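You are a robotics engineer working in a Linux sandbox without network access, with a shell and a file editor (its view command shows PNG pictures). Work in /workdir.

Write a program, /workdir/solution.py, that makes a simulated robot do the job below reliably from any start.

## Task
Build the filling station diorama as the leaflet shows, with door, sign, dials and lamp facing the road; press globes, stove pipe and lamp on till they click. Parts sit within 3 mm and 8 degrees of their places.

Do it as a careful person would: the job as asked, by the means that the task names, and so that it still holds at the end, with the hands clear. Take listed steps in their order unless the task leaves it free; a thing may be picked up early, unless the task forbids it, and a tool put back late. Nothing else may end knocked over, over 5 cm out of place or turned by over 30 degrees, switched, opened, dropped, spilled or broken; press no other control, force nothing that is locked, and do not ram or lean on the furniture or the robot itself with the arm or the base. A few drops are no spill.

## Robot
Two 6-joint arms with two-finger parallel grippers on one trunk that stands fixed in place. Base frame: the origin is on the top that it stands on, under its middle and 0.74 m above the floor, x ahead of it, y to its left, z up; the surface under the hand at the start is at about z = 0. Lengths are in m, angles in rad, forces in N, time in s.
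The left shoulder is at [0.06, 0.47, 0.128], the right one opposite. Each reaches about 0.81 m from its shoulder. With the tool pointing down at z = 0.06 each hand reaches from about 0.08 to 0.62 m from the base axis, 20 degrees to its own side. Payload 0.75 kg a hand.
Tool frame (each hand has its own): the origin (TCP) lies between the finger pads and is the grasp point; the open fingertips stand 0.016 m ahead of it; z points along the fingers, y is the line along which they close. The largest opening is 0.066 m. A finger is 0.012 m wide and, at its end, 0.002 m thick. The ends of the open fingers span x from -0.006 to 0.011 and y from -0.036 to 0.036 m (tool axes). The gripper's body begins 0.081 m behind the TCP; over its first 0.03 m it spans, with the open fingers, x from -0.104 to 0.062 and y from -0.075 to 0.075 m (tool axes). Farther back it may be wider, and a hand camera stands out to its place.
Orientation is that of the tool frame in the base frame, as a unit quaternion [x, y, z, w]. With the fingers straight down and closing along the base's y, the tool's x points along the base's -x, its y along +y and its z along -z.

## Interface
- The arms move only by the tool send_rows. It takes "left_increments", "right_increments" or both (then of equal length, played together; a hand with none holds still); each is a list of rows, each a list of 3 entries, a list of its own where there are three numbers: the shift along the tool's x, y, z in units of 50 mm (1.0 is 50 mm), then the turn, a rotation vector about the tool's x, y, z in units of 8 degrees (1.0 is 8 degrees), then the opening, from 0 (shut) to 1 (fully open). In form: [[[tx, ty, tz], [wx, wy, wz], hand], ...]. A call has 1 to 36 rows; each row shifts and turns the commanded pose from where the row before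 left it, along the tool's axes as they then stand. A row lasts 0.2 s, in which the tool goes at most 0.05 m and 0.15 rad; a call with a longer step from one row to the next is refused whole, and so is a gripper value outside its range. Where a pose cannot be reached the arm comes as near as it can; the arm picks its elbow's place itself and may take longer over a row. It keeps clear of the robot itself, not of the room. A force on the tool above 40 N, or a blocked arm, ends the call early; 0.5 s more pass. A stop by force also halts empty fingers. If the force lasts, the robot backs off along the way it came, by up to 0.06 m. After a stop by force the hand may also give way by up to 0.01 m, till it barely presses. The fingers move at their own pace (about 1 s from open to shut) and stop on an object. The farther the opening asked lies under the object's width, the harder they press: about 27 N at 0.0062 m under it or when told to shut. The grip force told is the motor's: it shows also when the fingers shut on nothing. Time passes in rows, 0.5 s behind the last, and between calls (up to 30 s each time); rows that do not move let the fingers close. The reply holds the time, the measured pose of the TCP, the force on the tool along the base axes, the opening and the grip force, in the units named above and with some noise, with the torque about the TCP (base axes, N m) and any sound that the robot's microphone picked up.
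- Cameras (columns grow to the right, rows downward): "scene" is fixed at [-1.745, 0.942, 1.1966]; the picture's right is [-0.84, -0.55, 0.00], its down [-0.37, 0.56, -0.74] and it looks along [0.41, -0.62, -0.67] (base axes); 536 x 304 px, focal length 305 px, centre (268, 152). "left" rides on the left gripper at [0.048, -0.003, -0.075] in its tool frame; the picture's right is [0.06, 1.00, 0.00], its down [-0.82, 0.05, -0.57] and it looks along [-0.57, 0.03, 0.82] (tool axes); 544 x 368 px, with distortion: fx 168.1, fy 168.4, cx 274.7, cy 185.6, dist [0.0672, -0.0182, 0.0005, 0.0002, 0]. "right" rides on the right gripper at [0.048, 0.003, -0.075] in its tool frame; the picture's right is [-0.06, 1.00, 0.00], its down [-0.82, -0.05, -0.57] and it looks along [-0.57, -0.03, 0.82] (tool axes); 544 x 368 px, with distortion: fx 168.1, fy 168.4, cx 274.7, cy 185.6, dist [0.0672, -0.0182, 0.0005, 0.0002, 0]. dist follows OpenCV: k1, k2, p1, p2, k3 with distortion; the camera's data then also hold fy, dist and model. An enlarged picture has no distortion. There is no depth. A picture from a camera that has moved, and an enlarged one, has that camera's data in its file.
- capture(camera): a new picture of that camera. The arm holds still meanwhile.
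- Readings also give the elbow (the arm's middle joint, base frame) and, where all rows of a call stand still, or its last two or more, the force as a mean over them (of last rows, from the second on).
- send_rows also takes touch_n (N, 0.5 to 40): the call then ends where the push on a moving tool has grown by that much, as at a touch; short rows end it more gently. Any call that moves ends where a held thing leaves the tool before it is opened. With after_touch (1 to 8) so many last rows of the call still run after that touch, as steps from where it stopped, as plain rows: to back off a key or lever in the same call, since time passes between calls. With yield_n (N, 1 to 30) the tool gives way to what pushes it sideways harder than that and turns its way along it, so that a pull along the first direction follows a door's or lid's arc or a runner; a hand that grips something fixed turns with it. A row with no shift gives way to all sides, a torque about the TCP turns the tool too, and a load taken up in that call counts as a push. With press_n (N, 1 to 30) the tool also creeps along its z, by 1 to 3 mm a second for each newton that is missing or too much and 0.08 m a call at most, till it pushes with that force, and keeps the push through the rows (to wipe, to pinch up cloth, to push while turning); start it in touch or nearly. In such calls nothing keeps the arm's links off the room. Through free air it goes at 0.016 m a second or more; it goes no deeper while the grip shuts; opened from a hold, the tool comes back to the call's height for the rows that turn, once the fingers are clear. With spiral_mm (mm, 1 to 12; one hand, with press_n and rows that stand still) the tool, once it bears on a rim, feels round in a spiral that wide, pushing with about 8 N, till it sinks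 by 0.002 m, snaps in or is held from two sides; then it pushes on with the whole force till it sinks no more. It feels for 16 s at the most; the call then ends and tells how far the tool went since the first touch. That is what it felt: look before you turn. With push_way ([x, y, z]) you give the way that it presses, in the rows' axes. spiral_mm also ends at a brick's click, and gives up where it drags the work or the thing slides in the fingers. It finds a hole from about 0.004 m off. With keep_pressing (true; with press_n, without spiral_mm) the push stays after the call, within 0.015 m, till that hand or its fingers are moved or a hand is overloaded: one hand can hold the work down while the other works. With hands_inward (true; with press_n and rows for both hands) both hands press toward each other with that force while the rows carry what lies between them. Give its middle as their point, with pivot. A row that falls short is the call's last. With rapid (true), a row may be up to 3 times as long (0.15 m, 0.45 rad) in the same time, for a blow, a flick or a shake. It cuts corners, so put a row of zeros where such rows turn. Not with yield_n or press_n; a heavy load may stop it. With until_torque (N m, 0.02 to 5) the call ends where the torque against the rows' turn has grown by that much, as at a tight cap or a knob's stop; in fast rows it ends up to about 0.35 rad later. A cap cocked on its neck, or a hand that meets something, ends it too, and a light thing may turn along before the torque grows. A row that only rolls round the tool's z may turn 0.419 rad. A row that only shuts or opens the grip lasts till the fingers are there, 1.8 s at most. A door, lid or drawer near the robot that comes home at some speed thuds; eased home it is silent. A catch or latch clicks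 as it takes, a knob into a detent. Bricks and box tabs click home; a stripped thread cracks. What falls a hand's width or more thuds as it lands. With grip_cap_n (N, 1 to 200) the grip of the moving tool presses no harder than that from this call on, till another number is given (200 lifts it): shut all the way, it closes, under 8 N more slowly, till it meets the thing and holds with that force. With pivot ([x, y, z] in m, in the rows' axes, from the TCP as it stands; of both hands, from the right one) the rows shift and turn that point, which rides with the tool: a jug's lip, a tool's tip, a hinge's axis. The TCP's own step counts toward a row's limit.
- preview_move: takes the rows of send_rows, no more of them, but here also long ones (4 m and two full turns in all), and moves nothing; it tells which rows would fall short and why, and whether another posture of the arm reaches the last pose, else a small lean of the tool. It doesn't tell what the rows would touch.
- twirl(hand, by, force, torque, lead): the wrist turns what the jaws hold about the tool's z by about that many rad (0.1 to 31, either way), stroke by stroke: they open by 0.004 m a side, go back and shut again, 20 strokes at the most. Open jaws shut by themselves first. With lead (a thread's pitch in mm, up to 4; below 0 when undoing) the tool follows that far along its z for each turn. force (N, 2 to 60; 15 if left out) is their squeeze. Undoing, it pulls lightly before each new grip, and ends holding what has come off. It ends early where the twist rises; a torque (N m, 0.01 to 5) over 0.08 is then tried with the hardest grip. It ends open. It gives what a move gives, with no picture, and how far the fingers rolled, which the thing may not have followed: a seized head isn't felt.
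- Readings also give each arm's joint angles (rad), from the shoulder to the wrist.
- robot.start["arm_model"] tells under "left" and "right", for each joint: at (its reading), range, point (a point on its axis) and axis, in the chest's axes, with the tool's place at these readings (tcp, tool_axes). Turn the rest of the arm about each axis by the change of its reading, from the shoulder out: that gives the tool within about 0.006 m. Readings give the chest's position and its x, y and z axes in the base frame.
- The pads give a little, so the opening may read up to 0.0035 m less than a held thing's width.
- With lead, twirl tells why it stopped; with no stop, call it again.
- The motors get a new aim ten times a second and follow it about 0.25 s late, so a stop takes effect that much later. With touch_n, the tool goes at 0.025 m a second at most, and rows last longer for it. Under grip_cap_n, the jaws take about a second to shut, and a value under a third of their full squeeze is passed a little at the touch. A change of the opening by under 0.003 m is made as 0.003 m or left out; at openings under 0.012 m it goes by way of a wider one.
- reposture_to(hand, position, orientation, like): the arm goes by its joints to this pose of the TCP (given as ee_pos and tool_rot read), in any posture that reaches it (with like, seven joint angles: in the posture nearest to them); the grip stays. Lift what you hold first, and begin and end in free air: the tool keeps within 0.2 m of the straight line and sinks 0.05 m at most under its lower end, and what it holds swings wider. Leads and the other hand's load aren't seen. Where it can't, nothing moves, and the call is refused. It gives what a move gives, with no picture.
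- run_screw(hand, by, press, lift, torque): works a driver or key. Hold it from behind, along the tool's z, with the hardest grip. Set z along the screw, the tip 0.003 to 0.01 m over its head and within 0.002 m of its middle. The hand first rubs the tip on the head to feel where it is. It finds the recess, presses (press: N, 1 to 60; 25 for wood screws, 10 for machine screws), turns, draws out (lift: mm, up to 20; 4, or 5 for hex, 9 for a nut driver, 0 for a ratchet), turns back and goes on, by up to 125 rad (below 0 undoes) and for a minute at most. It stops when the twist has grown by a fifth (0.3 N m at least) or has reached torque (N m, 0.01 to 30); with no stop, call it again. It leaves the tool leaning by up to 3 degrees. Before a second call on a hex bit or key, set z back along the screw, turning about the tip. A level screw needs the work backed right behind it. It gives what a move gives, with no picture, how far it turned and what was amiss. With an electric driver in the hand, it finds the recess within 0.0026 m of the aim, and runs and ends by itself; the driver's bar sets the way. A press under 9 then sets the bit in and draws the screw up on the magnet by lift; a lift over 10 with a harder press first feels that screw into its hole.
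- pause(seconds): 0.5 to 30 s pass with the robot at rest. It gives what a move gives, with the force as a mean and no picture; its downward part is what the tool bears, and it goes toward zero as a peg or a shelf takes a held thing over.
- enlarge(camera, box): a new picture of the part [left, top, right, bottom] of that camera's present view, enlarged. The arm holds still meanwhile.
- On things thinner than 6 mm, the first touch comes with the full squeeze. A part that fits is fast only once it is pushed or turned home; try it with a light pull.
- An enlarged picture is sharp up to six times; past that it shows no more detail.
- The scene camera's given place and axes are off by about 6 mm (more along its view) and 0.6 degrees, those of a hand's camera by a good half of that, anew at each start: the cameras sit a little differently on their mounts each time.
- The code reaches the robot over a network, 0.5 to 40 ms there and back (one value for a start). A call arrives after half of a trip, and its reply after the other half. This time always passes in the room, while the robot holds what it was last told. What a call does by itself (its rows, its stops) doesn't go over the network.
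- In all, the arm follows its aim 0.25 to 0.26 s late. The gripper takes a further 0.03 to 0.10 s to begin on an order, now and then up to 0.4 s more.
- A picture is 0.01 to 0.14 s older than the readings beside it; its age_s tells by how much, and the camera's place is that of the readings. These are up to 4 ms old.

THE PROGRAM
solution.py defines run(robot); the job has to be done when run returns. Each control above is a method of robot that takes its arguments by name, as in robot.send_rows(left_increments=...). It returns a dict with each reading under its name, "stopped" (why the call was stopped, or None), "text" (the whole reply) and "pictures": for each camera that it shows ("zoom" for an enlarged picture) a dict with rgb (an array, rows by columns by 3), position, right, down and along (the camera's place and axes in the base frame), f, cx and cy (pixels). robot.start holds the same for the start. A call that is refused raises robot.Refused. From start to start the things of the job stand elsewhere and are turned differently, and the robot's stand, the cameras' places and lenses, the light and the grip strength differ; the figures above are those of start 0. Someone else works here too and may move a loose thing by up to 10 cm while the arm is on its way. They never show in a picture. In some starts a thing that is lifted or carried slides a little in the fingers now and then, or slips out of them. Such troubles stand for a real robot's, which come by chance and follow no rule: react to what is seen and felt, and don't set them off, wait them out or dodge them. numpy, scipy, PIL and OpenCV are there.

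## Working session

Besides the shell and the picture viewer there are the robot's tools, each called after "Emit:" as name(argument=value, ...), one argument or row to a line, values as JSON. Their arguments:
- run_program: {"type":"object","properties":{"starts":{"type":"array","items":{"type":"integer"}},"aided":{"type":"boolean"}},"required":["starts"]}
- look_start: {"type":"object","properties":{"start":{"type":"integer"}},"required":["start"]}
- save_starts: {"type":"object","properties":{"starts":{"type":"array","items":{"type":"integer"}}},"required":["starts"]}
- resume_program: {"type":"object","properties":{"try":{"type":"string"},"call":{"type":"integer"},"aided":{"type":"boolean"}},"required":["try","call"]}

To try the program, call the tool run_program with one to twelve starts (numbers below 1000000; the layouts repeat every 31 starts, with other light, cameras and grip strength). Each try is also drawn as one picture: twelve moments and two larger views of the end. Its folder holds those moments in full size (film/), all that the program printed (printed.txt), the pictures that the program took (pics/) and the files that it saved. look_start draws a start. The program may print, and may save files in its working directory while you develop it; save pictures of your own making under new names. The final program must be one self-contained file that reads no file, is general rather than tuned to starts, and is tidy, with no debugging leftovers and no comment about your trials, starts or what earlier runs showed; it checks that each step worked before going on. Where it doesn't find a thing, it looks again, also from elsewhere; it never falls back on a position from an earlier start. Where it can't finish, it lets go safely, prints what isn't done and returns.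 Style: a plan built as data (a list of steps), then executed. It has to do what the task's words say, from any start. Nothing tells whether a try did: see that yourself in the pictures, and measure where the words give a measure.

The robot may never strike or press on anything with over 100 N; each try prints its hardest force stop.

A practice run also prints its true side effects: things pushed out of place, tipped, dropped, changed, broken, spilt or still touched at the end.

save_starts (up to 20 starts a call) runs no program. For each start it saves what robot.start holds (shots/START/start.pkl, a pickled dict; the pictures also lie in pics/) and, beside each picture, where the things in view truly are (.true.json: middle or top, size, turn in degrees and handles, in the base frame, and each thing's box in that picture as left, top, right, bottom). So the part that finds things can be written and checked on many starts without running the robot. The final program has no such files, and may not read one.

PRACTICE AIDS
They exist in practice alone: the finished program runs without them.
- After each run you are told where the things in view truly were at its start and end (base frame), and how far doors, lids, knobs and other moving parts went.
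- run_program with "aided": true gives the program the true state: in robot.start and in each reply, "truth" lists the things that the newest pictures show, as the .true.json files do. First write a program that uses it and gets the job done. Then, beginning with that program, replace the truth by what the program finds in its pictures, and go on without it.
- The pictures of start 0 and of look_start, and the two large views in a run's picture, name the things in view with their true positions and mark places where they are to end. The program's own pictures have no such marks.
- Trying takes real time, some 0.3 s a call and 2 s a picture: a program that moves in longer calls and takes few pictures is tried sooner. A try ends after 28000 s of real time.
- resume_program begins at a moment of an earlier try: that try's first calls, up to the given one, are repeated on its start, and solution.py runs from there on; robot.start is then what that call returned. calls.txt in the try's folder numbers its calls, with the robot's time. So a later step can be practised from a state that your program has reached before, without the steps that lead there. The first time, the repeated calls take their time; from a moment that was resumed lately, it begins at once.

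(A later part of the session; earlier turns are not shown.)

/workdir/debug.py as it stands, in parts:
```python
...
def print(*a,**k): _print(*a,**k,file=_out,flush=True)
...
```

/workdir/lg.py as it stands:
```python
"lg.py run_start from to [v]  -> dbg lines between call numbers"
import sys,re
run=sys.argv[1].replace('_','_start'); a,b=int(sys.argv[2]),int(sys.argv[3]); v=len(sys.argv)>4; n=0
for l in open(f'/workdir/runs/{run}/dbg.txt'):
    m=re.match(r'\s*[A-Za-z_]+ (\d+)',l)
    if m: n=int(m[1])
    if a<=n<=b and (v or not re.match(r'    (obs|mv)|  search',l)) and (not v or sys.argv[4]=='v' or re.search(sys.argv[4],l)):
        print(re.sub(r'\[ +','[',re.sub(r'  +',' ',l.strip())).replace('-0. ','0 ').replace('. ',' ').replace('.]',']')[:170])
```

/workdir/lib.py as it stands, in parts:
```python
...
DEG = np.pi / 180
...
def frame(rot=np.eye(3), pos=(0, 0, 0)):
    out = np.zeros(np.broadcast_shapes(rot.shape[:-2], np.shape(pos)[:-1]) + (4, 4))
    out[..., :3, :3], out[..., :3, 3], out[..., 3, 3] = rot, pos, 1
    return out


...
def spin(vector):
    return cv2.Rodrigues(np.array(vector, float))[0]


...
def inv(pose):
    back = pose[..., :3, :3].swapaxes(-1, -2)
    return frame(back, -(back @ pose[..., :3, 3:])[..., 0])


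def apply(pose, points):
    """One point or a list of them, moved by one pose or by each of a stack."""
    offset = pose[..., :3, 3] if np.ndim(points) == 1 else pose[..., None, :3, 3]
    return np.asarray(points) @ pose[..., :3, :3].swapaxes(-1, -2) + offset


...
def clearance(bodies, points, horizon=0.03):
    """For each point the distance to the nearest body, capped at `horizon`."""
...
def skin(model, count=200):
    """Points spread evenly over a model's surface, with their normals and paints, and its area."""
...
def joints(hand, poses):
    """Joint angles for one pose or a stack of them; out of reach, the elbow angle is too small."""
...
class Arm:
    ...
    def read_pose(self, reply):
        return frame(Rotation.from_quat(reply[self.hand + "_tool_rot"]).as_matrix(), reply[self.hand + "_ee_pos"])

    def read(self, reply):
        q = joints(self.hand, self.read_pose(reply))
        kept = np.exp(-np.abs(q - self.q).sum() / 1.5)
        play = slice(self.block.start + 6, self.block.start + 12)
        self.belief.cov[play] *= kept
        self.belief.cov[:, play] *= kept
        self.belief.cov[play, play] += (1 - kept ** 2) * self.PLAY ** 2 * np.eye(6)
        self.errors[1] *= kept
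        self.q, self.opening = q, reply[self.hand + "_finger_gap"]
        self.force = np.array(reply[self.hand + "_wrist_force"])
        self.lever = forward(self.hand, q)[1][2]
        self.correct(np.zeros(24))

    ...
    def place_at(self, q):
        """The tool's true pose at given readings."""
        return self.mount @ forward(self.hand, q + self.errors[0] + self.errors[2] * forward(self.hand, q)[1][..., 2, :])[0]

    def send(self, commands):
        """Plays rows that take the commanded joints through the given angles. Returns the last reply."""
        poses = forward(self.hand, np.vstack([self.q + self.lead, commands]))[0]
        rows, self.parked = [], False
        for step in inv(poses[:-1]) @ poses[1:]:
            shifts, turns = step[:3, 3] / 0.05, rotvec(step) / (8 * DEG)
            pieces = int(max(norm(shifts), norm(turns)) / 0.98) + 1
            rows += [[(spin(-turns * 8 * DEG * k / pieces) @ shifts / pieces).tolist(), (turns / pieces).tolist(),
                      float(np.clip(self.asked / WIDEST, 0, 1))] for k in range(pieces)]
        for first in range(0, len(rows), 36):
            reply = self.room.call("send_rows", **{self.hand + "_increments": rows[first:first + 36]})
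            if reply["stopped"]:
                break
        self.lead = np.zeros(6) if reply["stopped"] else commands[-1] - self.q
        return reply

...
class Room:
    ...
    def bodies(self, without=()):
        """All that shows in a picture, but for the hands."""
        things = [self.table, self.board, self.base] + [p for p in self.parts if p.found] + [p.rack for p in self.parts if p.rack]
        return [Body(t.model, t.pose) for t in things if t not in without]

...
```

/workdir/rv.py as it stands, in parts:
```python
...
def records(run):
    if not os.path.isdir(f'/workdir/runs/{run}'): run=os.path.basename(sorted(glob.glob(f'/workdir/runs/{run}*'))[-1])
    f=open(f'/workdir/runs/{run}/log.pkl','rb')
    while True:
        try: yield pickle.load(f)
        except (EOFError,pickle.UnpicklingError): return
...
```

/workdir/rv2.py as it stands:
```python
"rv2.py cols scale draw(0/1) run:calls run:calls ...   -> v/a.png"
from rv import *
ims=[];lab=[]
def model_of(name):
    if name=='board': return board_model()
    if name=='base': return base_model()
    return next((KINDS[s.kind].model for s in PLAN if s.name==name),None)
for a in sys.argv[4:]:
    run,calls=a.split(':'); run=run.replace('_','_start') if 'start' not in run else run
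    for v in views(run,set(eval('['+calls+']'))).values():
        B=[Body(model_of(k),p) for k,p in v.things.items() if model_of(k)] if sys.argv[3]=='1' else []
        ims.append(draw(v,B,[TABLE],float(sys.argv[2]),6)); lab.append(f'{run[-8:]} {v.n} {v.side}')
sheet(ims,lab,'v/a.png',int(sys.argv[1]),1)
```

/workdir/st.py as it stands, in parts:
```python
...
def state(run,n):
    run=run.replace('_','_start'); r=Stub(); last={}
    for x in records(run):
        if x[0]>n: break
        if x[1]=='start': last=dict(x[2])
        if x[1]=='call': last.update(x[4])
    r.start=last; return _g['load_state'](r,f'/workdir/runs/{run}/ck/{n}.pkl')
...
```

View /workdir/v/a.png

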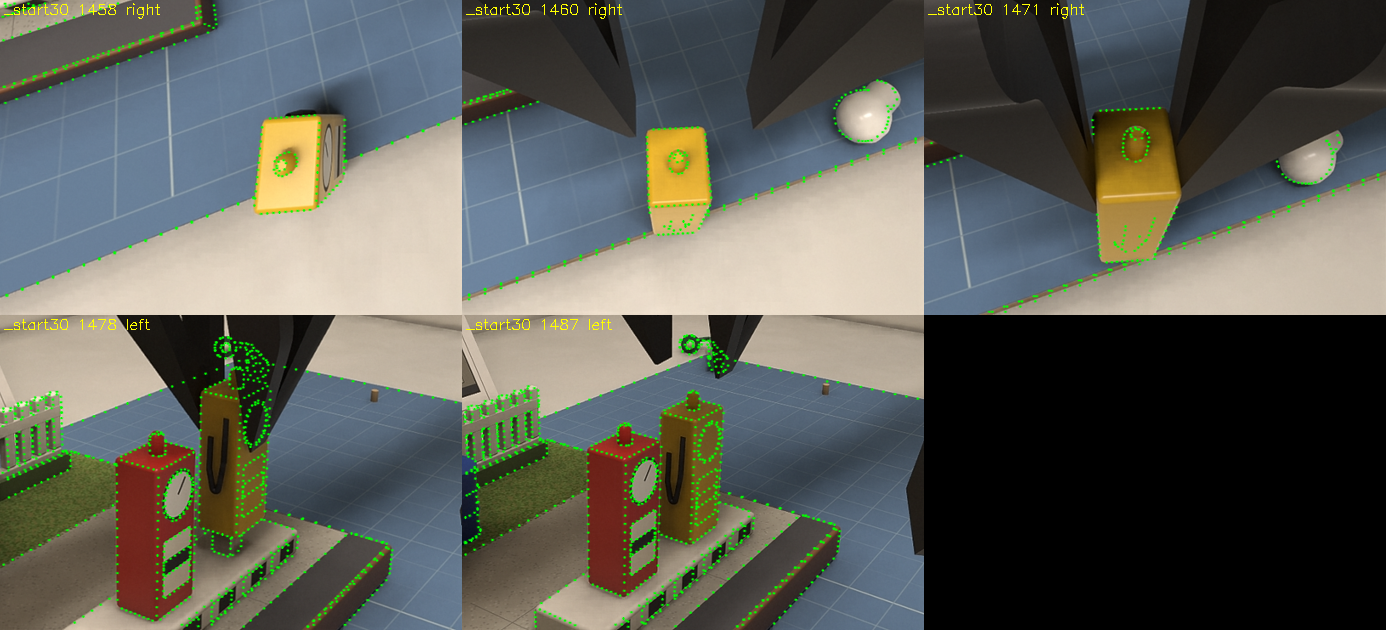

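```bash
cd /workdir && python lg.py 016_0 316 410 '^(?!    obs.*(board|base))' | cut -c1-130 | grep  'regain\|Setb\|plan\|grip' | head -34; python lg.py 016_0 93 115 '^(?!    obs.*(board|base))' | cut -c1-130 | grep -v '^mv' | head -24; python rv2.py 4 0.64 1 016_0:50,53,86,89,97,98
```

```text
regain 316 t478 roof sup 0.66 n 319 moved [-0.1 0.3 0.1 -0.1 0.2 0 ]
plan 316 t478 stove pipe right 9.1 tilt 28 az -162 cam up > tilt 60 az -0 cam lo final [0 0 17] w14 d12
grip 326 t497 0.0 -> 11.5 F 27.1 moved [0.2 -3.3 0.4 0.1 0.2 0.3]
regain 328 t499 stove pipe sup 0.71 n 71 moved [-1 -0.5 0.2 -0.9 2.6 0.1]
regain 331 t506 stove pipe sup 0.00 n 71 moved [0 0 0 0 0 0]
Setback: the stove pipe does not show in the fingers.
regain 335 t508 stove pipe sup 0.00 n 71 moved [0 0 0 0 0 0]
Setback: the stove pipe does not show in the fingers.
regain 339 t516 stove pipe sup 0.75 n 70 moved [0.1 0 0.4 -0.9 2.7 0 ]
grip 346 t524 24.8 -> 25.1 F 0.1 moved [-0.1 1.2 -0.3 -0.1 0.1 0 ]
plan 347 t525 stove pipe right 10.9 tilt 16 az -171 cam up > tilt 72 az 90 cam lo final [0 0 17] w13 d12
grip 358 t536 0.0 -> 10.9 F 27.0 moved [0.2 -0.2 -0.2 -0.1 0 -0.4]
regain 360 t538 stove pipe sup 0.74 n 70 moved [-2 -0.7 -0.4 0.2 -0.1 -0.1]
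regain 363 t546 stove pipe sup 0.00 n 70 moved [0 0 0 0 0 0]
Setback: the stove pipe does not show in the fingers.
regain 367 t548 stove pipe sup 0.00 n 70 moved [0 0 0 0 0 0]
Setback: the stove pipe does not show in the fingers.
regain 371 t558 stove pipe sup 0.74 n 70 moved [-0.3 -0.1 0.3 -0.2 0 0.2]
grip 378 t565 22.3 -> 22.6 F 0.1 moved [0 0.2 -0.1 0 0 -0.6]
plan 379 t567 stove pipe right 10.8 tilt 40 az -162 cam up > tilt 48 az -0 cam lo final [0 0 17] w14 d12
grip 388 t576 0.0 -> 13.3 F 26.8 moved [0.5 0.7 -0.2 -0.1 0 -0.1]
regain 390 t578 stove pipe sup 0.77 n 69 moved [-0.2 -0.3 0.3 -0.2 -0.7 0.6]
regain 393 t584 stove pipe sup 0.47 n 69 moved [-0.1 -0.1 0.1 -0.1 -0.1 -0.1]
grip 407 t601 25.9 -> 26.4 F 0.0 moved [0.6 0 0 -0.1 0.1 0.2]
plan 410 t602 sign left 6.1 tilt 6 az 91 cam up > tilt 6 az -90 cam up final [0 0 21] w5 d9
obs 93 l f386 counter sup 0.16 n 70 step [-0.1 0 -1.7 2.1 0.2 0 ]
regain 93 t144 counter sup 0.16 n 70 moved [-0.1 0.3 -1.1 2.1 0.2 0 ]
obs 94 l f378 counter sup 0.00 n 68 step [0.1 -0.3 -0.7 -0.1 0.1 0.1]
watch 94 t144 None offset [-1.1 0.9 31.2 -0.4 2.1 0.2] sd [0.39 0.4 0.55 1.17 0.83 0.45]
obs 97 r f1009 counter sup 0.00 n 74 step [0.1 0.1 -0.6 -0.3 0.1 -0.4]
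obs 98 l f376 counter sup 0.00 n 68 step [0.1 -0.4 -0.6 0.3 -0.1 0.1]
watch 98 t149 None offset [0 -0.6 14.7 0.2 0.2 0.4] sd [0.4 0.45 0.57 1.17 0.82 0.47]
peck 103 t154 False offset [1.2 -0.5 7.7 0.1 -0.2 -0.5] sd
peck 108 t159 True offset [1.5 0 3.7 -0.2 -0.2 -0.1] sd
slide_home 110 t160 True offset [1.3 0.8 0.2 0.1 -0.2 0 ] sd
bear 111 t162 [0 0 0] read [-4.2 4.8 -1.1] moved [-0.1 0.1 1.6 0.2 0.1 0 ] {}
grip 112 t163 29.2 -> 29.1 F 0.2 moved [-0.1 0.1 -0.2 0 -0.2 0 ]
obs 114 l f413 counter sup 0.48 n 71 step [0.2 0 -0.6 0 0.1 -0.6]
regain 114 t165 counter sup 0.48 n 71 moved [0.2 0.2 -0.1 0 0.1 -0.6]
obs 115 r f1010 counter sup 0.45 n 106 step [0.4 2 -1.1 0.3 -0.1 0.3]
regain 115 t165 counter sup 0.45 n 106 moved [0.1 0 -0.2 0.3 -0.1 0.2]
check 115 t165 None offset [-0.2 0.3 -0.3 0.1 0.3 -0.3] sd
STEP 115 t165 cpu 60 left side wall
plan 115 t165 left side wall left 4.1 tilt 6 az 88 cam lo > tilt 6 az -0 cam lo final [0 0 66] w5 d6
```

View /workdir/v/a.png

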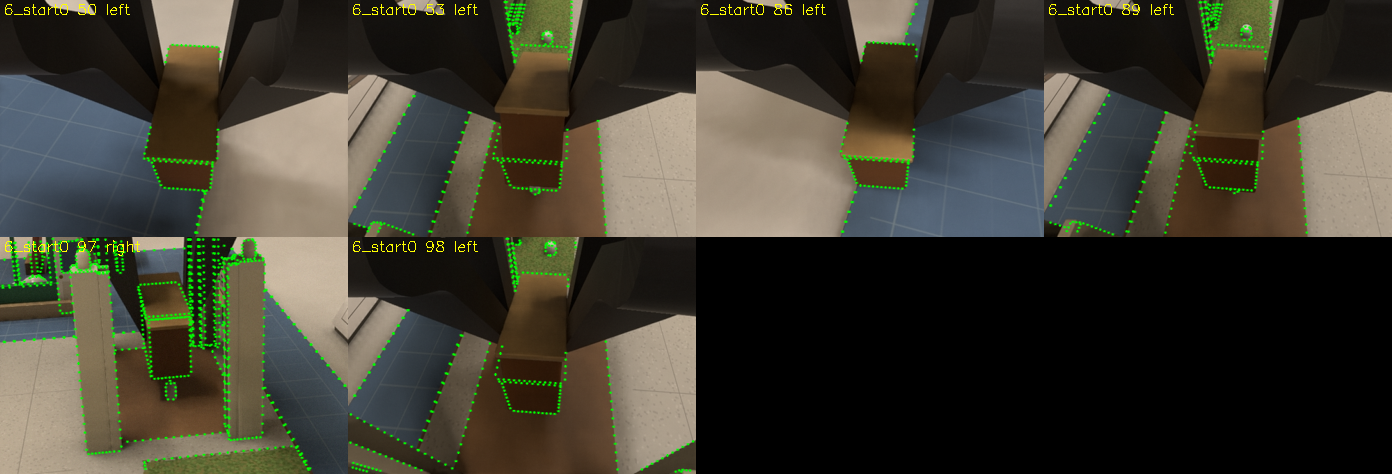

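```bash
cd /workdir && cat st.py | head -40; cat src/40_kin.py
```

```text
"offline: room=state('015_0',call)"
from rp import *
import lib
_src=open('/workdir/debug.py').read(); _g=dict(vars(lib),_pickle=pickle)
exec(_src[_src.index('def _things'):],_g)
class Stub:
    class Refused(Exception): pass
def state(run,n):
    run=run.replace('_','_start'); r=Stub(); last={}
    for x in records(run):
        if x[0]>n: break
        if x[1]=='start': last=dict(x[2])
        if x[1]=='call': last.update(x[4])
    r.start=last; return _g['load_state'](r,f'/workdir/runs/{run}/ck/{n}.pkl')
def why(room,p,pose,seated=False,rise=.03):
    g=grasps_of(p.kind); rel=room.relief([p])
    for arm in room.arms.values():
        T=(pose@g.poses); ok=(np.arccos(np.clip(-T[...,2,2],-1,1))<73*DEG)&(abs(T[...,2,1])<.4); num,_=np.nonzero(ok); T=T[ok]
        r0=arm.reaches(T); rm=(rel.room(apply(T,hull(g.openings[num])))-HULL_NEEDS).min(1); c=grasp_costs(arm,p.kind,pose,rel,rise,seated)
        print(' ',arm.hand,'attitude',len(T),'reach',(r0>0).sum(),'max %.2f'%r0.max(),'room',(rm>=0).sum(),'both',((r0>0)&(rm>=0)).sum(),'final',np.isfinite(c).sum())
if __name__=='__main__':
  for a in sys.argv[1:]:
    run,n,name=a.split(':'); room=state(run,int(n)); p=next(p for p in room.parts if name in p.name)
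    print(a,(p.middle*1e3).round(),'axis',p.pose[:3,2].round(2),'board',(room.board.middle*1e3).round()); why(room,p,p.pose); why(room,p,p.seat,True,p.step.depth*MM+.015)

# ---------------------------------------------------------------- the arms' build
# Six angles: waist, shoulder, elbow, forearm roll, wrist pitch, wrist roll.

SHOULDER = {"left": np.array([0.06, 0.47, 0.128]), "right": np.array([0.06, -0.47, 0.128])}
JOINT_AXES = np.array([Z, Y, Y, Z, Y, Z])
LINKS = np.array([[0, 0, 0], [0.05955, 0, 0.3], [0, 0, 0.3], [0, 0, 0], [0, 0, 0], [0, 0, 0.2]])
LOWEST = np.array([-2.6, -0.6, 0.45, -2.9, 0.3, -2.95])
HIGHEST = np.array([2.6, 1.17, 2.62, 2.9, 2.12, 2.95])
STIFFNESS = np.array([70, 255, 250, 55, 105, 11])
WIDEST, FINGER_TIP, FINGER_MIDDLE, FINGER_LEAN = 0.066, 0.016, 0.0039, 0.11
FINGER_BASE = ((-28, 28), (6, 34), (-76, -45))
HOUSING_BOXES = [((-30, 32), (-78, 78), (-108, -76)), ((25, 62), (-19, 19), (-90, -68)),
                 ((-104, -28), (-24, 24), (-135, -92)), ((-30, 30), (-30, 30), (-230, -135))]
FINGER, HOUSING = finger_model(), Model([box(*bounds, "other") for bounds in HOUSING_BOXES])
MIRROR = np.diag([1.0, -1, 1, 1])


def forward(hand, q):
    """The tool's pose for one set of angles or a stack of them, and its step for a turn of each joint."""
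    rot, pos, points, axes = np.eye(3), SHOULDER[hand] + 0 * q[..., :3], [], []
    for k, (axis, link) in enumerate(zip(JOINT_AXES, LINKS)):
        rot = rot @ Rotation.from_rotvec(q[..., k, None] * axis).as_matrix()
        points.append(pos)
        axes.append(rot @ axis)
        pos = pos + rot @ link
    jac = np.stack([np.concatenate([np.cross(a, pos - p), a], -1) for a, p in zip(axes, points)], -1)
    return frame(rot, pos), jac


def joints(hand, poses):
    """Joint angles for one pose or a stack of them; out of reach, the elbow angle is too small."""
    rot = poses[..., :3, :3]
    x, y, z = np.moveaxis(poses[..., :3, 3] - LINKS[5, 2] * rot[..., 2] - SHOULDER[hand], -1, 0)
    waist, out = np.arctan2(y, x), np.hypot(x, y)
    upper, lower, crook = norm(LINKS[1]), LINKS[2, 2], np.arctan2(LINKS[1, 0], LINKS[1, 2])
    bend = np.arccos(np.clip((out ** 2 + z ** 2 - upper ** 2 - lower ** 2) / (2 * upper * lower), -1, 1))
    shoulder = np.arctan2(out, z) - np.arctan2(lower * np.sin(bend), upper + lower * np.cos(bend)) - crook
    cw, sw, cp, sp = np.cos(waist), np.sin(waist), np.cos(shoulder + bend + crook), np.sin(shoulder + bend + crook)
    forearm = np.stack([np.stack([cw * cp, sw * cp, -sp], -1), np.stack([-sw, cw, 0 * sp], -1),
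                        np.stack([cw * sp, sw * sp, cp], -1)], -2)
    m = forearm @ rot
    return np.stack([waist, shoulder, bend + crook, np.arctan2(m[..., 1, 2], m[..., 0, 2]),
                     np.arccos(np.clip(m[..., 2, 2], -1, 1)), np.arctan2(m[..., 2, 1], -m[..., 2, 0])], -1)


def dead_band(q):
    """The middle and half the width of the range in which a command may lead a joint that stands still."""
    lever = forward(HANDS[0], q)[1][..., 2, :]
    upper = LINKS[1, 2] * np.sin(q[..., 1]) + LINKS[1, 0] * np.cos(q[..., 1])
    fore = LINKS[2, 2] * np.sin(q[..., 1] + q[..., 2])
    hand = -lever[..., 1] - upper - fore
    sag, half = 0.04 * lever, np.array([1.9, 3.7, 6.5, 2.6, 2.7, 1.8]) / 1000 + 0 * q
    sag[..., 1], sag[..., 2] = -0.0535 * (upper + 0.6 * fore + 0.15 * hand), -0.042 * (0.6 * fore + 0.3 * hand)
    half[..., 1] += 0.53 * np.abs(sag[..., 1])
    return sag, half


def least_angles(q):
    """The lower ends of the joints' ranges. Turned aside, the upper arm may lean back less: a wall may be near."""
    return LOWEST + np.clip(0.38 * (np.abs(q[..., :1]) - 0.7), 0, 0.21) * np.eye(6)[1]


def slack(q):
    """How far the joints are from the ends of their comfortable range; below zero outside it."""
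    return np.minimum(q - least_angles(q), HIGHEST - q).min(-1)


def fingers(tool, opening):
    return [Body(FINGER, tool @ side @ shift(y=opening / 2)) for side in (np.eye(4), MIRROR)]


def gripper(tool, opening):
    return fingers(tool, opening) + [Body(HOUSING, tool)]


def shell(x, y, z, spacing=21):
    """Points on the faces of a box (mm)."""
    spans = [np.linspace(a, b, int(np.ceil((b - a) / spacing)) + 1) for a, b in (x, y, z)]
    return np.array([p for p in product(*spans) if p[0] in x or p[1] in y or p[2] in z]) * MM


def finger_span(back):
    """Where a finger begins and ends along the tool's x, at a distance behind its tip."""
    return -1.6 * MM - 0.39 * back, 9.4 * MM + 0.19 * back


def shut_hull():
    """Points on the shut gripper: where each lies, the room it needs, and how it moves as the fingers open."""
    rows = [(*point, 7 * MM, 0) for bounds in HOUSING_BOXES for point in shell(*bounds)]
    rows += [(x, side * y, z, 4 * MM, side / 2) for x, y, z in shell(*FINGER_BASE, 16) for side in (-1, 1)]
    for back, side in product(np.array([0, 3, 6, 10, 14, 19, 25, 32, 40, 50, 60]) * MM, (-1, 1)):
        inner, outer = FINGER_LEAN * back, min(2 * MM + 0.47 * back, 9 * MM + 0.3 * back)
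        rows += [(x, side * y, FINGER_TIP - back, 0.08 * max(back - 10 * MM, 0), side / 2)
                 for x in np.linspace(*finger_span(back), 4) for y in (inner, outer)]
    rows = np.array(rows)
    return rows[:, :3], rows[:, 3], rows[:, 4:] * Y


HULL, HULL_NEEDS, HULL_OPENS = shut_hull()


def hull(opening):
    """Points on the gripper, for one opening or for each of a list."""
    return HULL + np.asarray(opening)[..., None, None] * HULL_OPENS
```

```bash
cd /workdir && cat > t40.py <<'E'
"t40.py run ck calls: replay commanded rows, show the load's clearance"
from st import *
run,ck=sys.argv[1],int(sys.argv[2]); calls=eval('['+sys.argv[3]+']')
room=state(run,ck); R=list(records(run.replace('_','_start')))
V=[r for r in R if r[1]=='view' and r[2]<calls[0]][-1]; name=V[9]; hand=V[3]; arm=room.arms[hand]
part=next(p for p in room.parts if p.name==name); local=inv(V[5])@V[8][name]
last={}
B=room.bodies([part]); 
for r in R:
    if r[1]=='call':
        if r[0] in calls and r[2]=='send_rows':
            T=arm.read_pose(last)
            for k,row in enumerate(r[3][hand+'_increments']):
                T=T@frame(spin(np.array(row[1])*8*DEG),np.array(row[0])*.05)
                P=arm.place_at(joints(hand,T))@local; pts=apply(P,skin(part.model)[0])
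                if k%2==0: print(r[0],k,(apply(P,part.centre)*1e3).round(),'low %.0f'%(pts[:,2].min()*1e3),'clear %.0f'%(clearance(B,pts).min()*1e3))
            print('  end',(np.array(r[4][hand+'_ee_pos'])-T[:3,3])*1e3, r[4][hand+'_finger_gap'],r[4].get('heard'))
        last.update(r[4])
E
python t40.py 016_0 37 51,52
```

```text
51 0 [272. 323.  64.] low 48 clear 30
51 2 [271. 324. 115.] low 100 clear 30
51 4 [278. 317. 116.] low 100 clear 30
51 6 [299. 294. 127.] low 111 clear 27
51 8 [327. 259. 140.] low 124 clear 30
51 10 [356. 214. 149.] low 133 clear 30
51 12 [378. 166. 151.] low 134 clear 30
51 14 [389. 122. 144.] low 126 clear 30
51 16 [390.  88. 132.] low 114 clear 12
51 18 [386.  67. 121.] low 102 clear -1
51 20 [382.  57. 114.] low 95 clear -3
51 22 [387.  49. 102.] low 83 clear -4
51 24 [412.  16.  69.] low 53 clear 11
  end [ 1.6038 -1.6786 10.4101] 0.017 None
```

```bash
cd /workdir && python lg.py 016_1 505 600 '^(?!    obs.*(board|base))' | cut -c1-140 | grep -v '^mv\|^search' | head -48; grep -n 'STEP' runs/016_start1/dbg.txt | tail -8 | cut -c1-60
```

```text
obs 505 r f988 sign sup 0.44 n 49 step [0 -0.1 -0.1 -0.3 0 -0.1]
regain 505 t714 sign sup 0.44 n 49 moved [0 -0.1 -0.1 -0.3 0 -0.1]
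check 505 t714 None offset [-0.3 -0.5 -0.1 -0.8 -0.3 0 ] sd
STEP 505 t714 cpu 119 oil drum
plan 505 t714 oil drum right 7.5 tilt 49 az -89 cam lo > tilt 42 az 102 cam up final [0 0 16] w24 d6
grip 507 t723 66.0 -> 66.0 F 0.0 moved [0.2 -0.1 0.2 -0.2 0 -0.2]
obs 510 r f427 oil drum sup 0.53 n 160 step [0 0.1 0.1 0 0 0 ]
confirm 510 t734 oil drum 0.52/0.51 0.53/0.51 moved [-1.6 0.3 0.7 -178.7 -3.8 0 ]
plan 510 t734 oil drum right 24.1 tilt 0 az 60 cam lo > tilt 0 az 30 cam lo station [0 0 16] w24 d9
obs 513 r f442 oil drum sup 0.63 n 75 step [0 -0.1 0 -0.3 0 -0.2]
confirm 513 t766 oil drum 0.64/0.55 0.65/0.56 moved [-0.3 -0.1 0.8 -0.6 0.1 -0.2]
obs 515 r f462 oil drum sup 0.47 n 97 step [0 -0.1 0.3 0.1 -0.1 0.1]
confirm 515 t767 oil drum 0.64/0.55 0.45/0.53 0.65/0.49 0.46/0.51 moved [0.5 -0.3 0.4 0.9 -0.6 0.6]
obs 517 r f526 oil drum sup 0.40 n 163 step [-0.1 0 0 -0.2 0 -0.2]
grip 520 t773 0.0 -> 21.6 F 33.2 moved [0 0.2 0.3 -0.1 0.1 0 ]
obs 522 r f424 oil drum sup 0.56 n 140 step [-0.1 0 -0.2 -0.3 -0.2 -0.4]
regain 522 t774 oil drum sup 0.56 n 140 moved [-0.1 0 -0.1 -0.3 -0.2 -0.4]
obs 526 r f424 oil drum sup 0.62 n 140 step [0 0 0.1 0.2 0 0 ]
regain 526 t784 oil drum sup 0.62 n 140 moved [0 0 0 0.1 0 0 ]
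bear 532 t791 [0 0 0] read [1 0.6 -0.5] moved [0.1 0 0.1 0 0 0 ] {}
grip 533 t792 32.6 -> 32.6 F 0.1 moved [0.3 2.2 0.1 -0.6 0 0 ]
plan 534 t794 oil drum right 7.9 tilt 42 az -61 cam lo > tilt 48 az 102 cam up final [0 0 24] w24 d9
obs 536 r f482 oil drum sup 0.74 n 169 step [-0.1 0.1 0.1 0 0.1 0 ]
confirm 536 t798 oil drum 0.75/0.61 0.74/0.61 moved [-0.2 -0.8 0.5 -0.2 -0.2 0.5]
obs 538 r f466 oil drum sup 0.74 n 167 step [-0.1 0.2 0.1 0 0.1 -0.1]
confirm 538 t800 oil drum 0.74/0.61 0.74/0.55 0.73/0.62 0.73/0.59 moved [0.2 0.3 0 0 0.1 -0.1]
obs 540 r f583 oil drum sup 0.73 n 231 step [0 -0.4 0 0.2 0.1 0 ]
grip 545 t807 0.0 -> 21.6 F 33.4 moved [-0.1 -0.2 -0.6 0.1 0.1 -0.1]
obs 547 r f510 oil drum sup 0.65 n 189 step [0.2 0 0.4 0.1 -0.1 0.2]
regain 547 t809 oil drum sup 0.65 n 189 moved [0.2 0 0.4 0.1 -0.1 0.2]
obs 550 r f511 oil drum sup 0.46 n 47 step [0.2 -0.6 1.5 0.9 0.2 0.1]
regain 550 t815 oil drum sup 0.46 n 47 moved [-1 4.4 5 28.9 6.5 0.6]
obs 551 r f501 oil drum sup 0.56 n 82 step [0.1 -0.5 0.4 -0.9 -0.2 0.1]
watch 551 t815 None offset [-13.7 -4.3 38.3 -8.1 27.5 0.3] sd [0.65 0.37 0.73 0.32 1.1 1.5 ]
obs 554 l f1021 oil drum sup 0.00 n 65 step [-2.8 -1.2 3.7 -0.2 -0.3 -0.3]
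obs 555 r f426 oil drum sup 0.31 n 38 step [0 0 0.4 0 0 0 ]
watch 555 t825 None offset [-1 1.7 14.1 0 0.5 0.1] sd [0.8 0.27 0.91 0.35 1.43 1.74]
peck 560 t830 True offset [1.1 2 4.4 0.3 0.2 0.1] sd
bear 563 t834 [0 0 0] read [2.1 1.3 -1.8] moved [0.2 0 0.1 0.1 0.1 0 ] {}
obs 564 l f1020 oil drum sup 0.17 n 71 step [1.4 -2.6 2.1 -0.9 -0.6 -0.2]
obs 565 r f362 oil drum sup 0.30 n 33 step [0 0.2 0.2 0 0.1 -0.1]
watch 565 t834 None offset [1.6 3.8 3.9 0.9 -0.2 -0.2] sd [1.04 0.76 1.01 1.27 1.9 2.71]
slide_home 565 t834 False offset [1.6 3.8 3.9 0.9 -0.2 -0.2] sd
peck 570 t838 True offset [1.6 2.7 5 0 0.1 -0.5] sd
bear 573 t842 [0 0 0] read [-4.5 -6.1 -3.1] moved [0.1 0 0.1 0 0.1 -0.2] {}
obs 574 l f1020 oil drum sup 0.19 n 59 step [0.5 0.7 0 0.1 0.2 0 ]
obs 575 r f368 oil drum sup 0.30 n 33 step [0.1 -0.6 -0.1 0.3 -0.2 -0.1]
watch 575 t842 None offset [0.6 4.2 4.4 0 0.9 -0.5] sd [1.09 0.89 0.98 1.52 1.97 3.89]
832:STEP 505 t714 cpu 119 oil drum
1453:STEP 846 t1095 cpu 179 fence
1511:STEP 877 t1141 cpu 184 pump island
1570:STEP 910 t1188 cpu 188 red pump
1667:STEP 966 t1275 cpu 211 yellow pump
1726:STEP 998 t1330 cpu 216 lamp
1802:STEP 1039 t1415 cpu 248 red pump's globe
1866:STEP 1074 t1469 cpu 254 yellow pump's globe
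```

```bash
cd /workdir && python rv2.py 4 0.64 1 016_1:510,515,540,547,550,551,554,564; python lg.py 016_1 998 1039 '^(?!    obs.*(board|base))' | cut -c1-140 | grep -v '^mv\|^search'
```

```text
obs 998 l f911 yellow pump sup 0.54 n 148 step [0.2 -0.4 0.1 -0.2 0.3 0.5]
regain 998 t1330 yellow pump sup 0.54 n 148 moved [0 -0.1 0.2 -0.2 0.3 0.5]
check 998 t1330 None offset [-0.1 0.3 0.4 -0.2 0.2 -0.1] sd
STEP 998 t1330 cpu 216 lamp
plan 998 t1330 lamp right 9.1 tilt 46 az 152 cam up > tilt 54 az 72 cam lo final [0 0 30] w13 d12
obs 1001 r f285 lamp sup 0.65 n 67 step [-0.1 0.1 0 0 -0.1 0 ]
confirm 1001 t1346 lamp 0.58/0.48 0.04/-0.70 0.64/0.57 moved [6.5 19.8 -10.8 130.3 -52 -24.9]
plan 1001 t1346 lamp right 24.5 tilt 40 az 159 cam up > tilt 60 az 135 cam lo station [0 0 52] w6 d12
obs 1003 r f318 lamp sup 0.71 n 99 step [0.1 0 0.2 0.2 -0.2 0 ]
confirm 1003 t1372 lamp 0.43/0.27 0.05/-0.79 0.71/0.59 moved [-8.5 -14.4 -11.2 -133 54.2 24.7]
plan 1003 t1372 lamp right 12.1 tilt 46 az 154 cam up > tilt 54 az 72 cam lo final [0 0 52] w6 d12
obs 1005 r f337 lamp sup 0.56 n 123 step [0 -0.1 0.1 -0.1 0 0 ]
confirm 1005 t1374 lamp 0.56/0.54 0.07/-0.48 0.58/0.51 moved [0.2 0.1 0.2 -0.5 0.1 -0.2]
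obs 1007 r f256 lamp sup 0.79 n 72 step [0 0 0.4 -0.2 -0.4 0 ]
confirm 1007 t1376 lamp 0.55/0.52 0.77/0.56 0.07/-0.50 0.06/-0.64 0.54/0.49 0.75/0.48 moved [-0.1 -0.1 0.7 4.7 -2.3 -0.8]
obs 1009 r f232 lamp sup 0.73 n 82 step [0.1 0 0 -0.1 -0.3 0 ]
grip 1013 t1382 0.0 -> 4.8 F 33.1 moved [0.3 -0.1 0.1 0 0 0 ]
obs 1015 r f175 lamp sup 0.81 n 57 step [0 0.1 0.1 0.6 0.8 -0.3]
regain 1015 t1384 lamp sup 0.81 n 57 moved [-0.1 0.1 0.1 0.6 0.8 -0.3]
obs 1019 r f176 lamp sup 0.52 n 57 step [0 0.2 -0.1 -0.1 -0.2 -0.1]
regain 1019 t1393 lamp sup 0.52 n 57 moved [0 0.2 -0.1 -0.1 -0.2 -0.1]
obs 1020 r f184 lamp sup 0.53 n 63 step [0 0 0.1 -0.1 0 0.2]
watch 1020 t1393 None offset [0.3 1.9 31.7 0.5 -0.5 0 ] sd [0.37 0.82 0.42 0.92 0.39 2.14]
obs 1023 l f774 lamp sup 0.50 n 53 step [0.2 -0.2 0.8 -1.4 0.4 -0.8]
obs 1024 r f179 lamp sup 0.54 n 61 step [0 0 -0.2 0.4 -0.2 0.2]
watch 1024 t1401 None offset [0.6 -2.2 12.8 -0.6 -1.2 -0.6] sd [0.22 0.47 0.26 0.6 0.26 2.72]
peck 1029 t1406 True offset [0.2 -0.5 3.6 -0.1 0.1 -0.1] sd
slide_home 1031 t1408 True offset [-1.5 1.1 1.1 -0.1 0.7 -0.5] sd
bear 1032 t1409 [0 0 -6] read [4 2.2 10.3] moved [0.1 0.2 -0.1 0.3 0.1 -0.2] {'stops so far': '5, the hardest at 46 N'}
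bear 1033 t1410 [0 0 -9] read [3.6 3.1 12.7] moved [-0.1 -0.1 -0.1 0 0.1 0 ] {'stops so far': '5, the hardest at 46 N'}
SOUND 1034 snap
bear 1034 t1411 [0 0 -12] read [2.5 -0.2 18.1] moved [-0.7 0.1 -0.8 -0.1 -0.1 0 ] {'heard': 'snap', 'stops so far': '5, the hardest at 46 N'
press 1034 t1411 None offset [-1.8 0.3 0.1 -0.3 0.8 -0.6] sd
bear 1035 t1412 [0 0 0] read [-2.5 -0.7 -1.2] moved [-0.2 -0.2 0.1 0 0 0 ] {'stops so far': '5, the hardest at 46 N'}
grip 1036 t1413 15.0 -> 15.0 F 0.1 moved [-0.4 -0.9 0.5 0.2 -0.1 -0.2]
obs 1038 r f237 lamp sup 0.63 n 72 step [0.1 0.5 -0.2 0.1 -0.2 0.5]
obs 1039 l f710 lamp sup 0.60 n 79 step [0.1 -0.2 -0.6 -0.2 0.2 -2 ]
check 1039 t1415 None offset [-0.2 0.1 -0.2 0.1 -0.1 -1.4] sd
STEP 1039 t1415 cpu 248 red pump's globe
plan 1039 t1415 red pump's globe right 7.2 tilt 42 az -85 cam up > tilt 36 az -33 cam lo final [0 0 17] w20 d12
```

View /workdir/v/a.png

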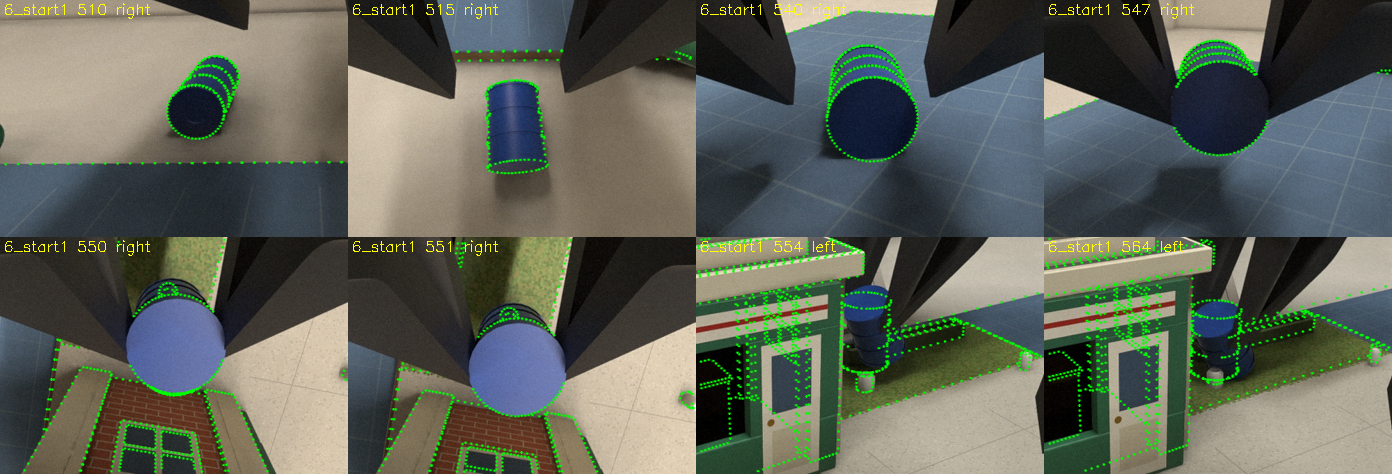

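```bash
cd /workdir && python rv2.py 3 0.85 1 016_1:1001,1009,1015,1023,1038,1039
```

```text
(no output)
```

View /workdir/v/a.png

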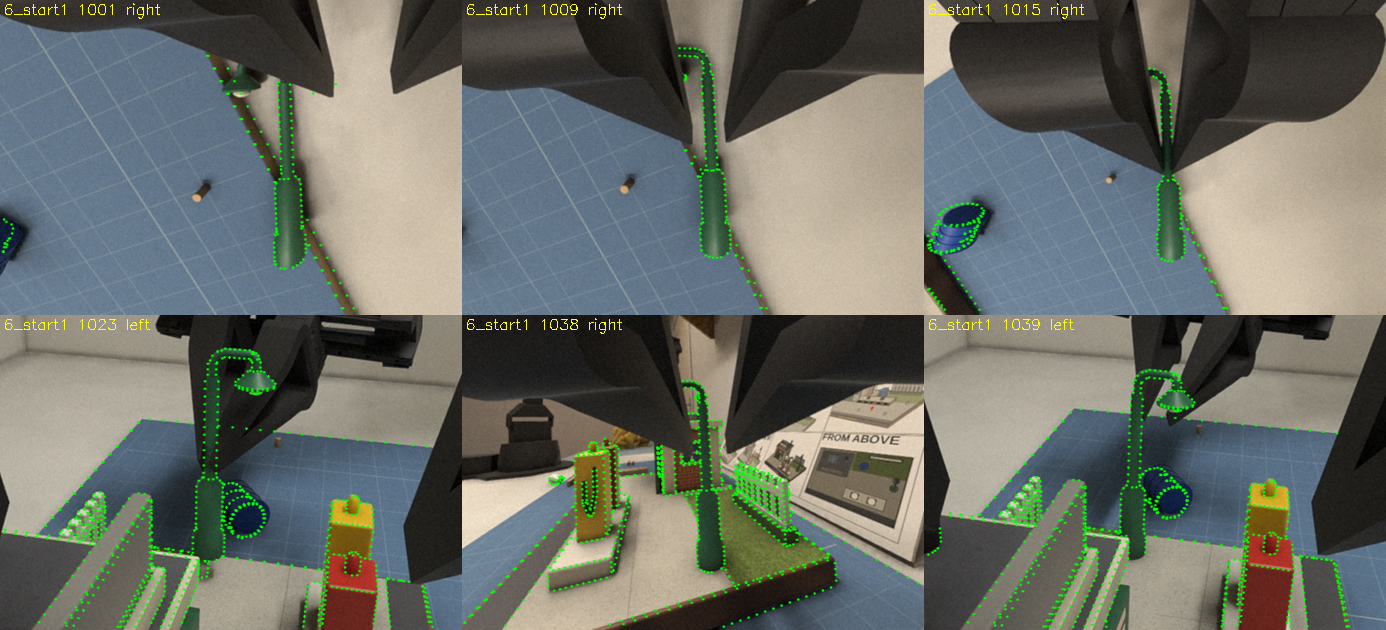

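```bash
cd /workdir && for r in 0 1 30; do echo "== $r"; grep -B4 -E "not where it was thought|cannot reach|before the fingers" runs/016_start$r/dbg.txt | grep -vE "obs.*(board|base)|    mv|^--" | sed -E 's/  +/ /g' | cut -c1-170 | head -24; done
```

```text
== 0
 search 121 left side wall [342. 284. 46.] up1.0 e0.22 c0.05
 confirm 121 t181 left side wall 0.55/0.41 0.23/0.02 0.55/0.33 0.31/0.07 moved [-0. 0. -0. 0. 0. 0.]
Setback: the left side wall is not where it was thought to be.
 obs 745 r f511 yellow pump's globe sup 0.40 n 51 step [-2.4 5.5 4.7 -0.8 -0.4 -1.8]
 confirm 745 t1135 yellow pump's globe 0.61/0.60 0.31/0.27 0.61/0.59 0.31/0.27 moved [ 0.9 -1.1 -2. 0.7 -1.4 -0.3]
 obs 747 r f646 yellow pump's globe sup 0.00 n 65 step [-0.7 0.7 0.4 -0.1 -0. 0. ]
Setback: the yellow pump's globe does not show before the fingers.
 search 752 yellow pump's globe [238. 20. 18.] up0.2 e0.07 c-0.03
 confirm 752 t1150 yellow pump's globe 0.04/-0.96 0.14/-0.02 moved [-0. 0. 0. 0. 0. 0.]
Setback: the yellow pump's globe is not where it was thought to be.
== 1
 obs 250 l f246 shop front sup 0.51 n 32 step [ 0. 0.1 -0. 0.3 0. -0. ]
 watch 250 t386 None offset [ 37.6 13.7 104.6 -0.2 -21.3 -2.2] sd [2. 3.33 0.88 3.48 1.42 0.57]
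Setback: the left arm cannot reach there.
 obs 255 l f271 shop front sup 0.59 n 34 step [ 0. 0.5 0.6 1.7 -0.1 0. ]
 watch 255 t390 None offset [-19.8 -10.3 81.4 -0.5 3.8 -0.5] sd [3.25 2.68 0.99 2.73 2.47 0.25]
Setback: the left arm cannot reach there.
 obs 258 l f253 shop front sup 0.41 n 109 step [ 0.7 0.6 0.5 1.8 -0.4 0.1]
 regain 258 t393 shop front sup 0.41 n 109 moved [ 0.5 0.6 0.5 1.8 -0.5 0.1]
Setback: the left arm cannot reach there.
 bear 269 t405 [0. 0. 0.] read [-12.2 16.8 -3.3] moved [ 0.4 -0.9 7. -0.4 -0.2 -0.2] {}
 grip 270 t406 14.0 -> 13.9 F 0.1 moved [ 0.1 -0.3 1.8 0. 0.2 -0. ]
Setback: the left arm cannot reach there.
 search 274 shop front [384. 59. 94.] up1.0 e0.06 c-0.29
 confirm 274 t420 shop front 0.04/-0.23 0.06/-0.35 0.06/-0.34 moved [ 0. -0. 0. 0. 0. 0.]
Setback: the shop front is not where it was thought to be.
== 30
 search 44 counter [219. 351. 20.] up1.0 e0.64 c0.44
 obs 44 l f439 counter sup 0.64 n 70 step [ 0. -0. 0.1 0. -0.1 0. ]
 confirm 44 t82 counter 0.55/0.51 0.55/0.38 0.58/0.50 0.65/0.44 moved [ 0.6 -0.2 -0.8 1. -50.7 -172.6]
Setback: the left arm cannot reach there.
 search 1237 oil drum [ 279. -424. 26.] up1.0 e0.68 c0.55
 confirm 1237 t1406 oil drum 0.68/0.50 0.04/-0.56 0.01/-0.38 0.68/0.54 moved [ 0. -0. -0. 0. 0. 0.]
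Setback: the oil drum is not where it was thought to be.
 search 1286 fence [181. 129. 29.] up1.0 e0.26 c0.00
 confirm 1286 t1501 fence 0.51/0.29 0.00/0.00 0.06/-0.22 0.27/0.00 moved [ 0. 0. -0. 0. 0. 0.]
Setback: the fence is not where it was thought to be.
 search 1602 yellow pump's globe [128. 150. 9.] up0.2 e0.38 c0.03
 confirm 1602 t1917 yellow pump's globe 0.33/0.01 0.36/0.03 moved [ 0. 0. -0. 0. 0. 0.]
Setback: the yellow pump's globe is not where it was thought to be.
```

```bash
cd /workdir && python lg.py 016_30 39 50 v | cut -c1-150 | head -24;  python rv2.py 4 0.64 1 016_0:119,121,745,747,750,752 016_30:42,44,1235,1237,1284,1286
```

```text
search 39 shop front [300 169 47] up1.0 e0.45 c0.13 | [440 -442 47] up1.0 e0.07 c-0.13 | [186 157 47] up1.0 e0.01 c-0.23
seek 39 t39 shop front 0.52 [300 169 47]
search 39 back wall [433 261 47] up1.0 e0.80 c0.52 | [433 261 47] up1.0 e0.80 c0.52 | [292 305 47] up1.0 e0.24 c-0.00
seek 39 t39 back wall 1.06 [433 261 47]
search 39 left side wall [292 290 47] up1.0 e0.56 c0.32 | [364 288 47] up1.0 e0.56 c0.30 | [554 538 38] up1.0 e0.00 c-0.16
seek 39 t39 left side wall 0.72 [292 290 47]
search 39 right side wall [364 288 47] up1.0 e0.57 c0.30 | [573 549 38] up1.0 e0.00 c-0.14 | [591 533 38] up1.0 e0.00 c-0.19
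seek 39 t39 right side wall 0.72 [364 288 47]
search 39 roof [400 -309 18] up1.0 e0.63 c0.90 | [400 -309 18] up1.0 e0.63 c0.90
seek 39 t39 roof 1.09 [400 -309 18]
search 39 red pump [187 -113 39] up1.0 e0.50 c0.39 | [297 -325 17] up-0.0 e0.05 c0.12 | [304 -306 17] up-0.0 e0.05 c0.08
seek 39 t39 red pump 0.70 [187 -113 39]
search 39 yellow pump [167 -216 39] up1.0 e0.70 c0.26 | [305 -301 17] up0.0 e0.05 c0.10 | [298 -324 17] up0.0 e0.04 c0.08
seek 39 t39 yellow pump 0.83 [167 -216 39]
search 39 oil drum [265 -436 26] up1.0 e0.65 c0.55 | [265 -436 26] up1.0 e0.64 c0.54 | [265 -436 26] up1.0 e0.65 c0.53
seek 39 t39 oil drum 0.93 [265 -436 26]
search 39 counter [220 351 20] up1.0 e0.51 c0.42 | [433 150 24] up-1.0 e0.20 c-0.05 | [446 263 31] up0.0 e0.05 c-0.13
seek 39 t39 counter 0.73 [220 351 20]
search 39 pump island [303 -299 18] up1.0 e0.65 c0.98 | [303 -299 18] up1.0 e0.65 c0.98 | [529 -394 10] up1.0 e0.04 c0.06
seek 39 t39 pump island 1.14 [303 -299 18]
search 39 lamp [454 -442 13] up-0.1 e0.52 c0.41 | [454 -442 13] up-0.1 e0.50 c0.38 | [509 -507 9] up-0.0 e0.06 c-0.59
seek 39 t39 lamp 0.72 [454 -442 13]
search 39 fence [202 162 29] up1.0 e0.38 c0.23 | [430 151 28] up1.0 e0.33 c0.23 | [456 266 29] up1.0 e0.05 c0.02
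seek 39 t39 fence 0.49 [202 162 29]
```

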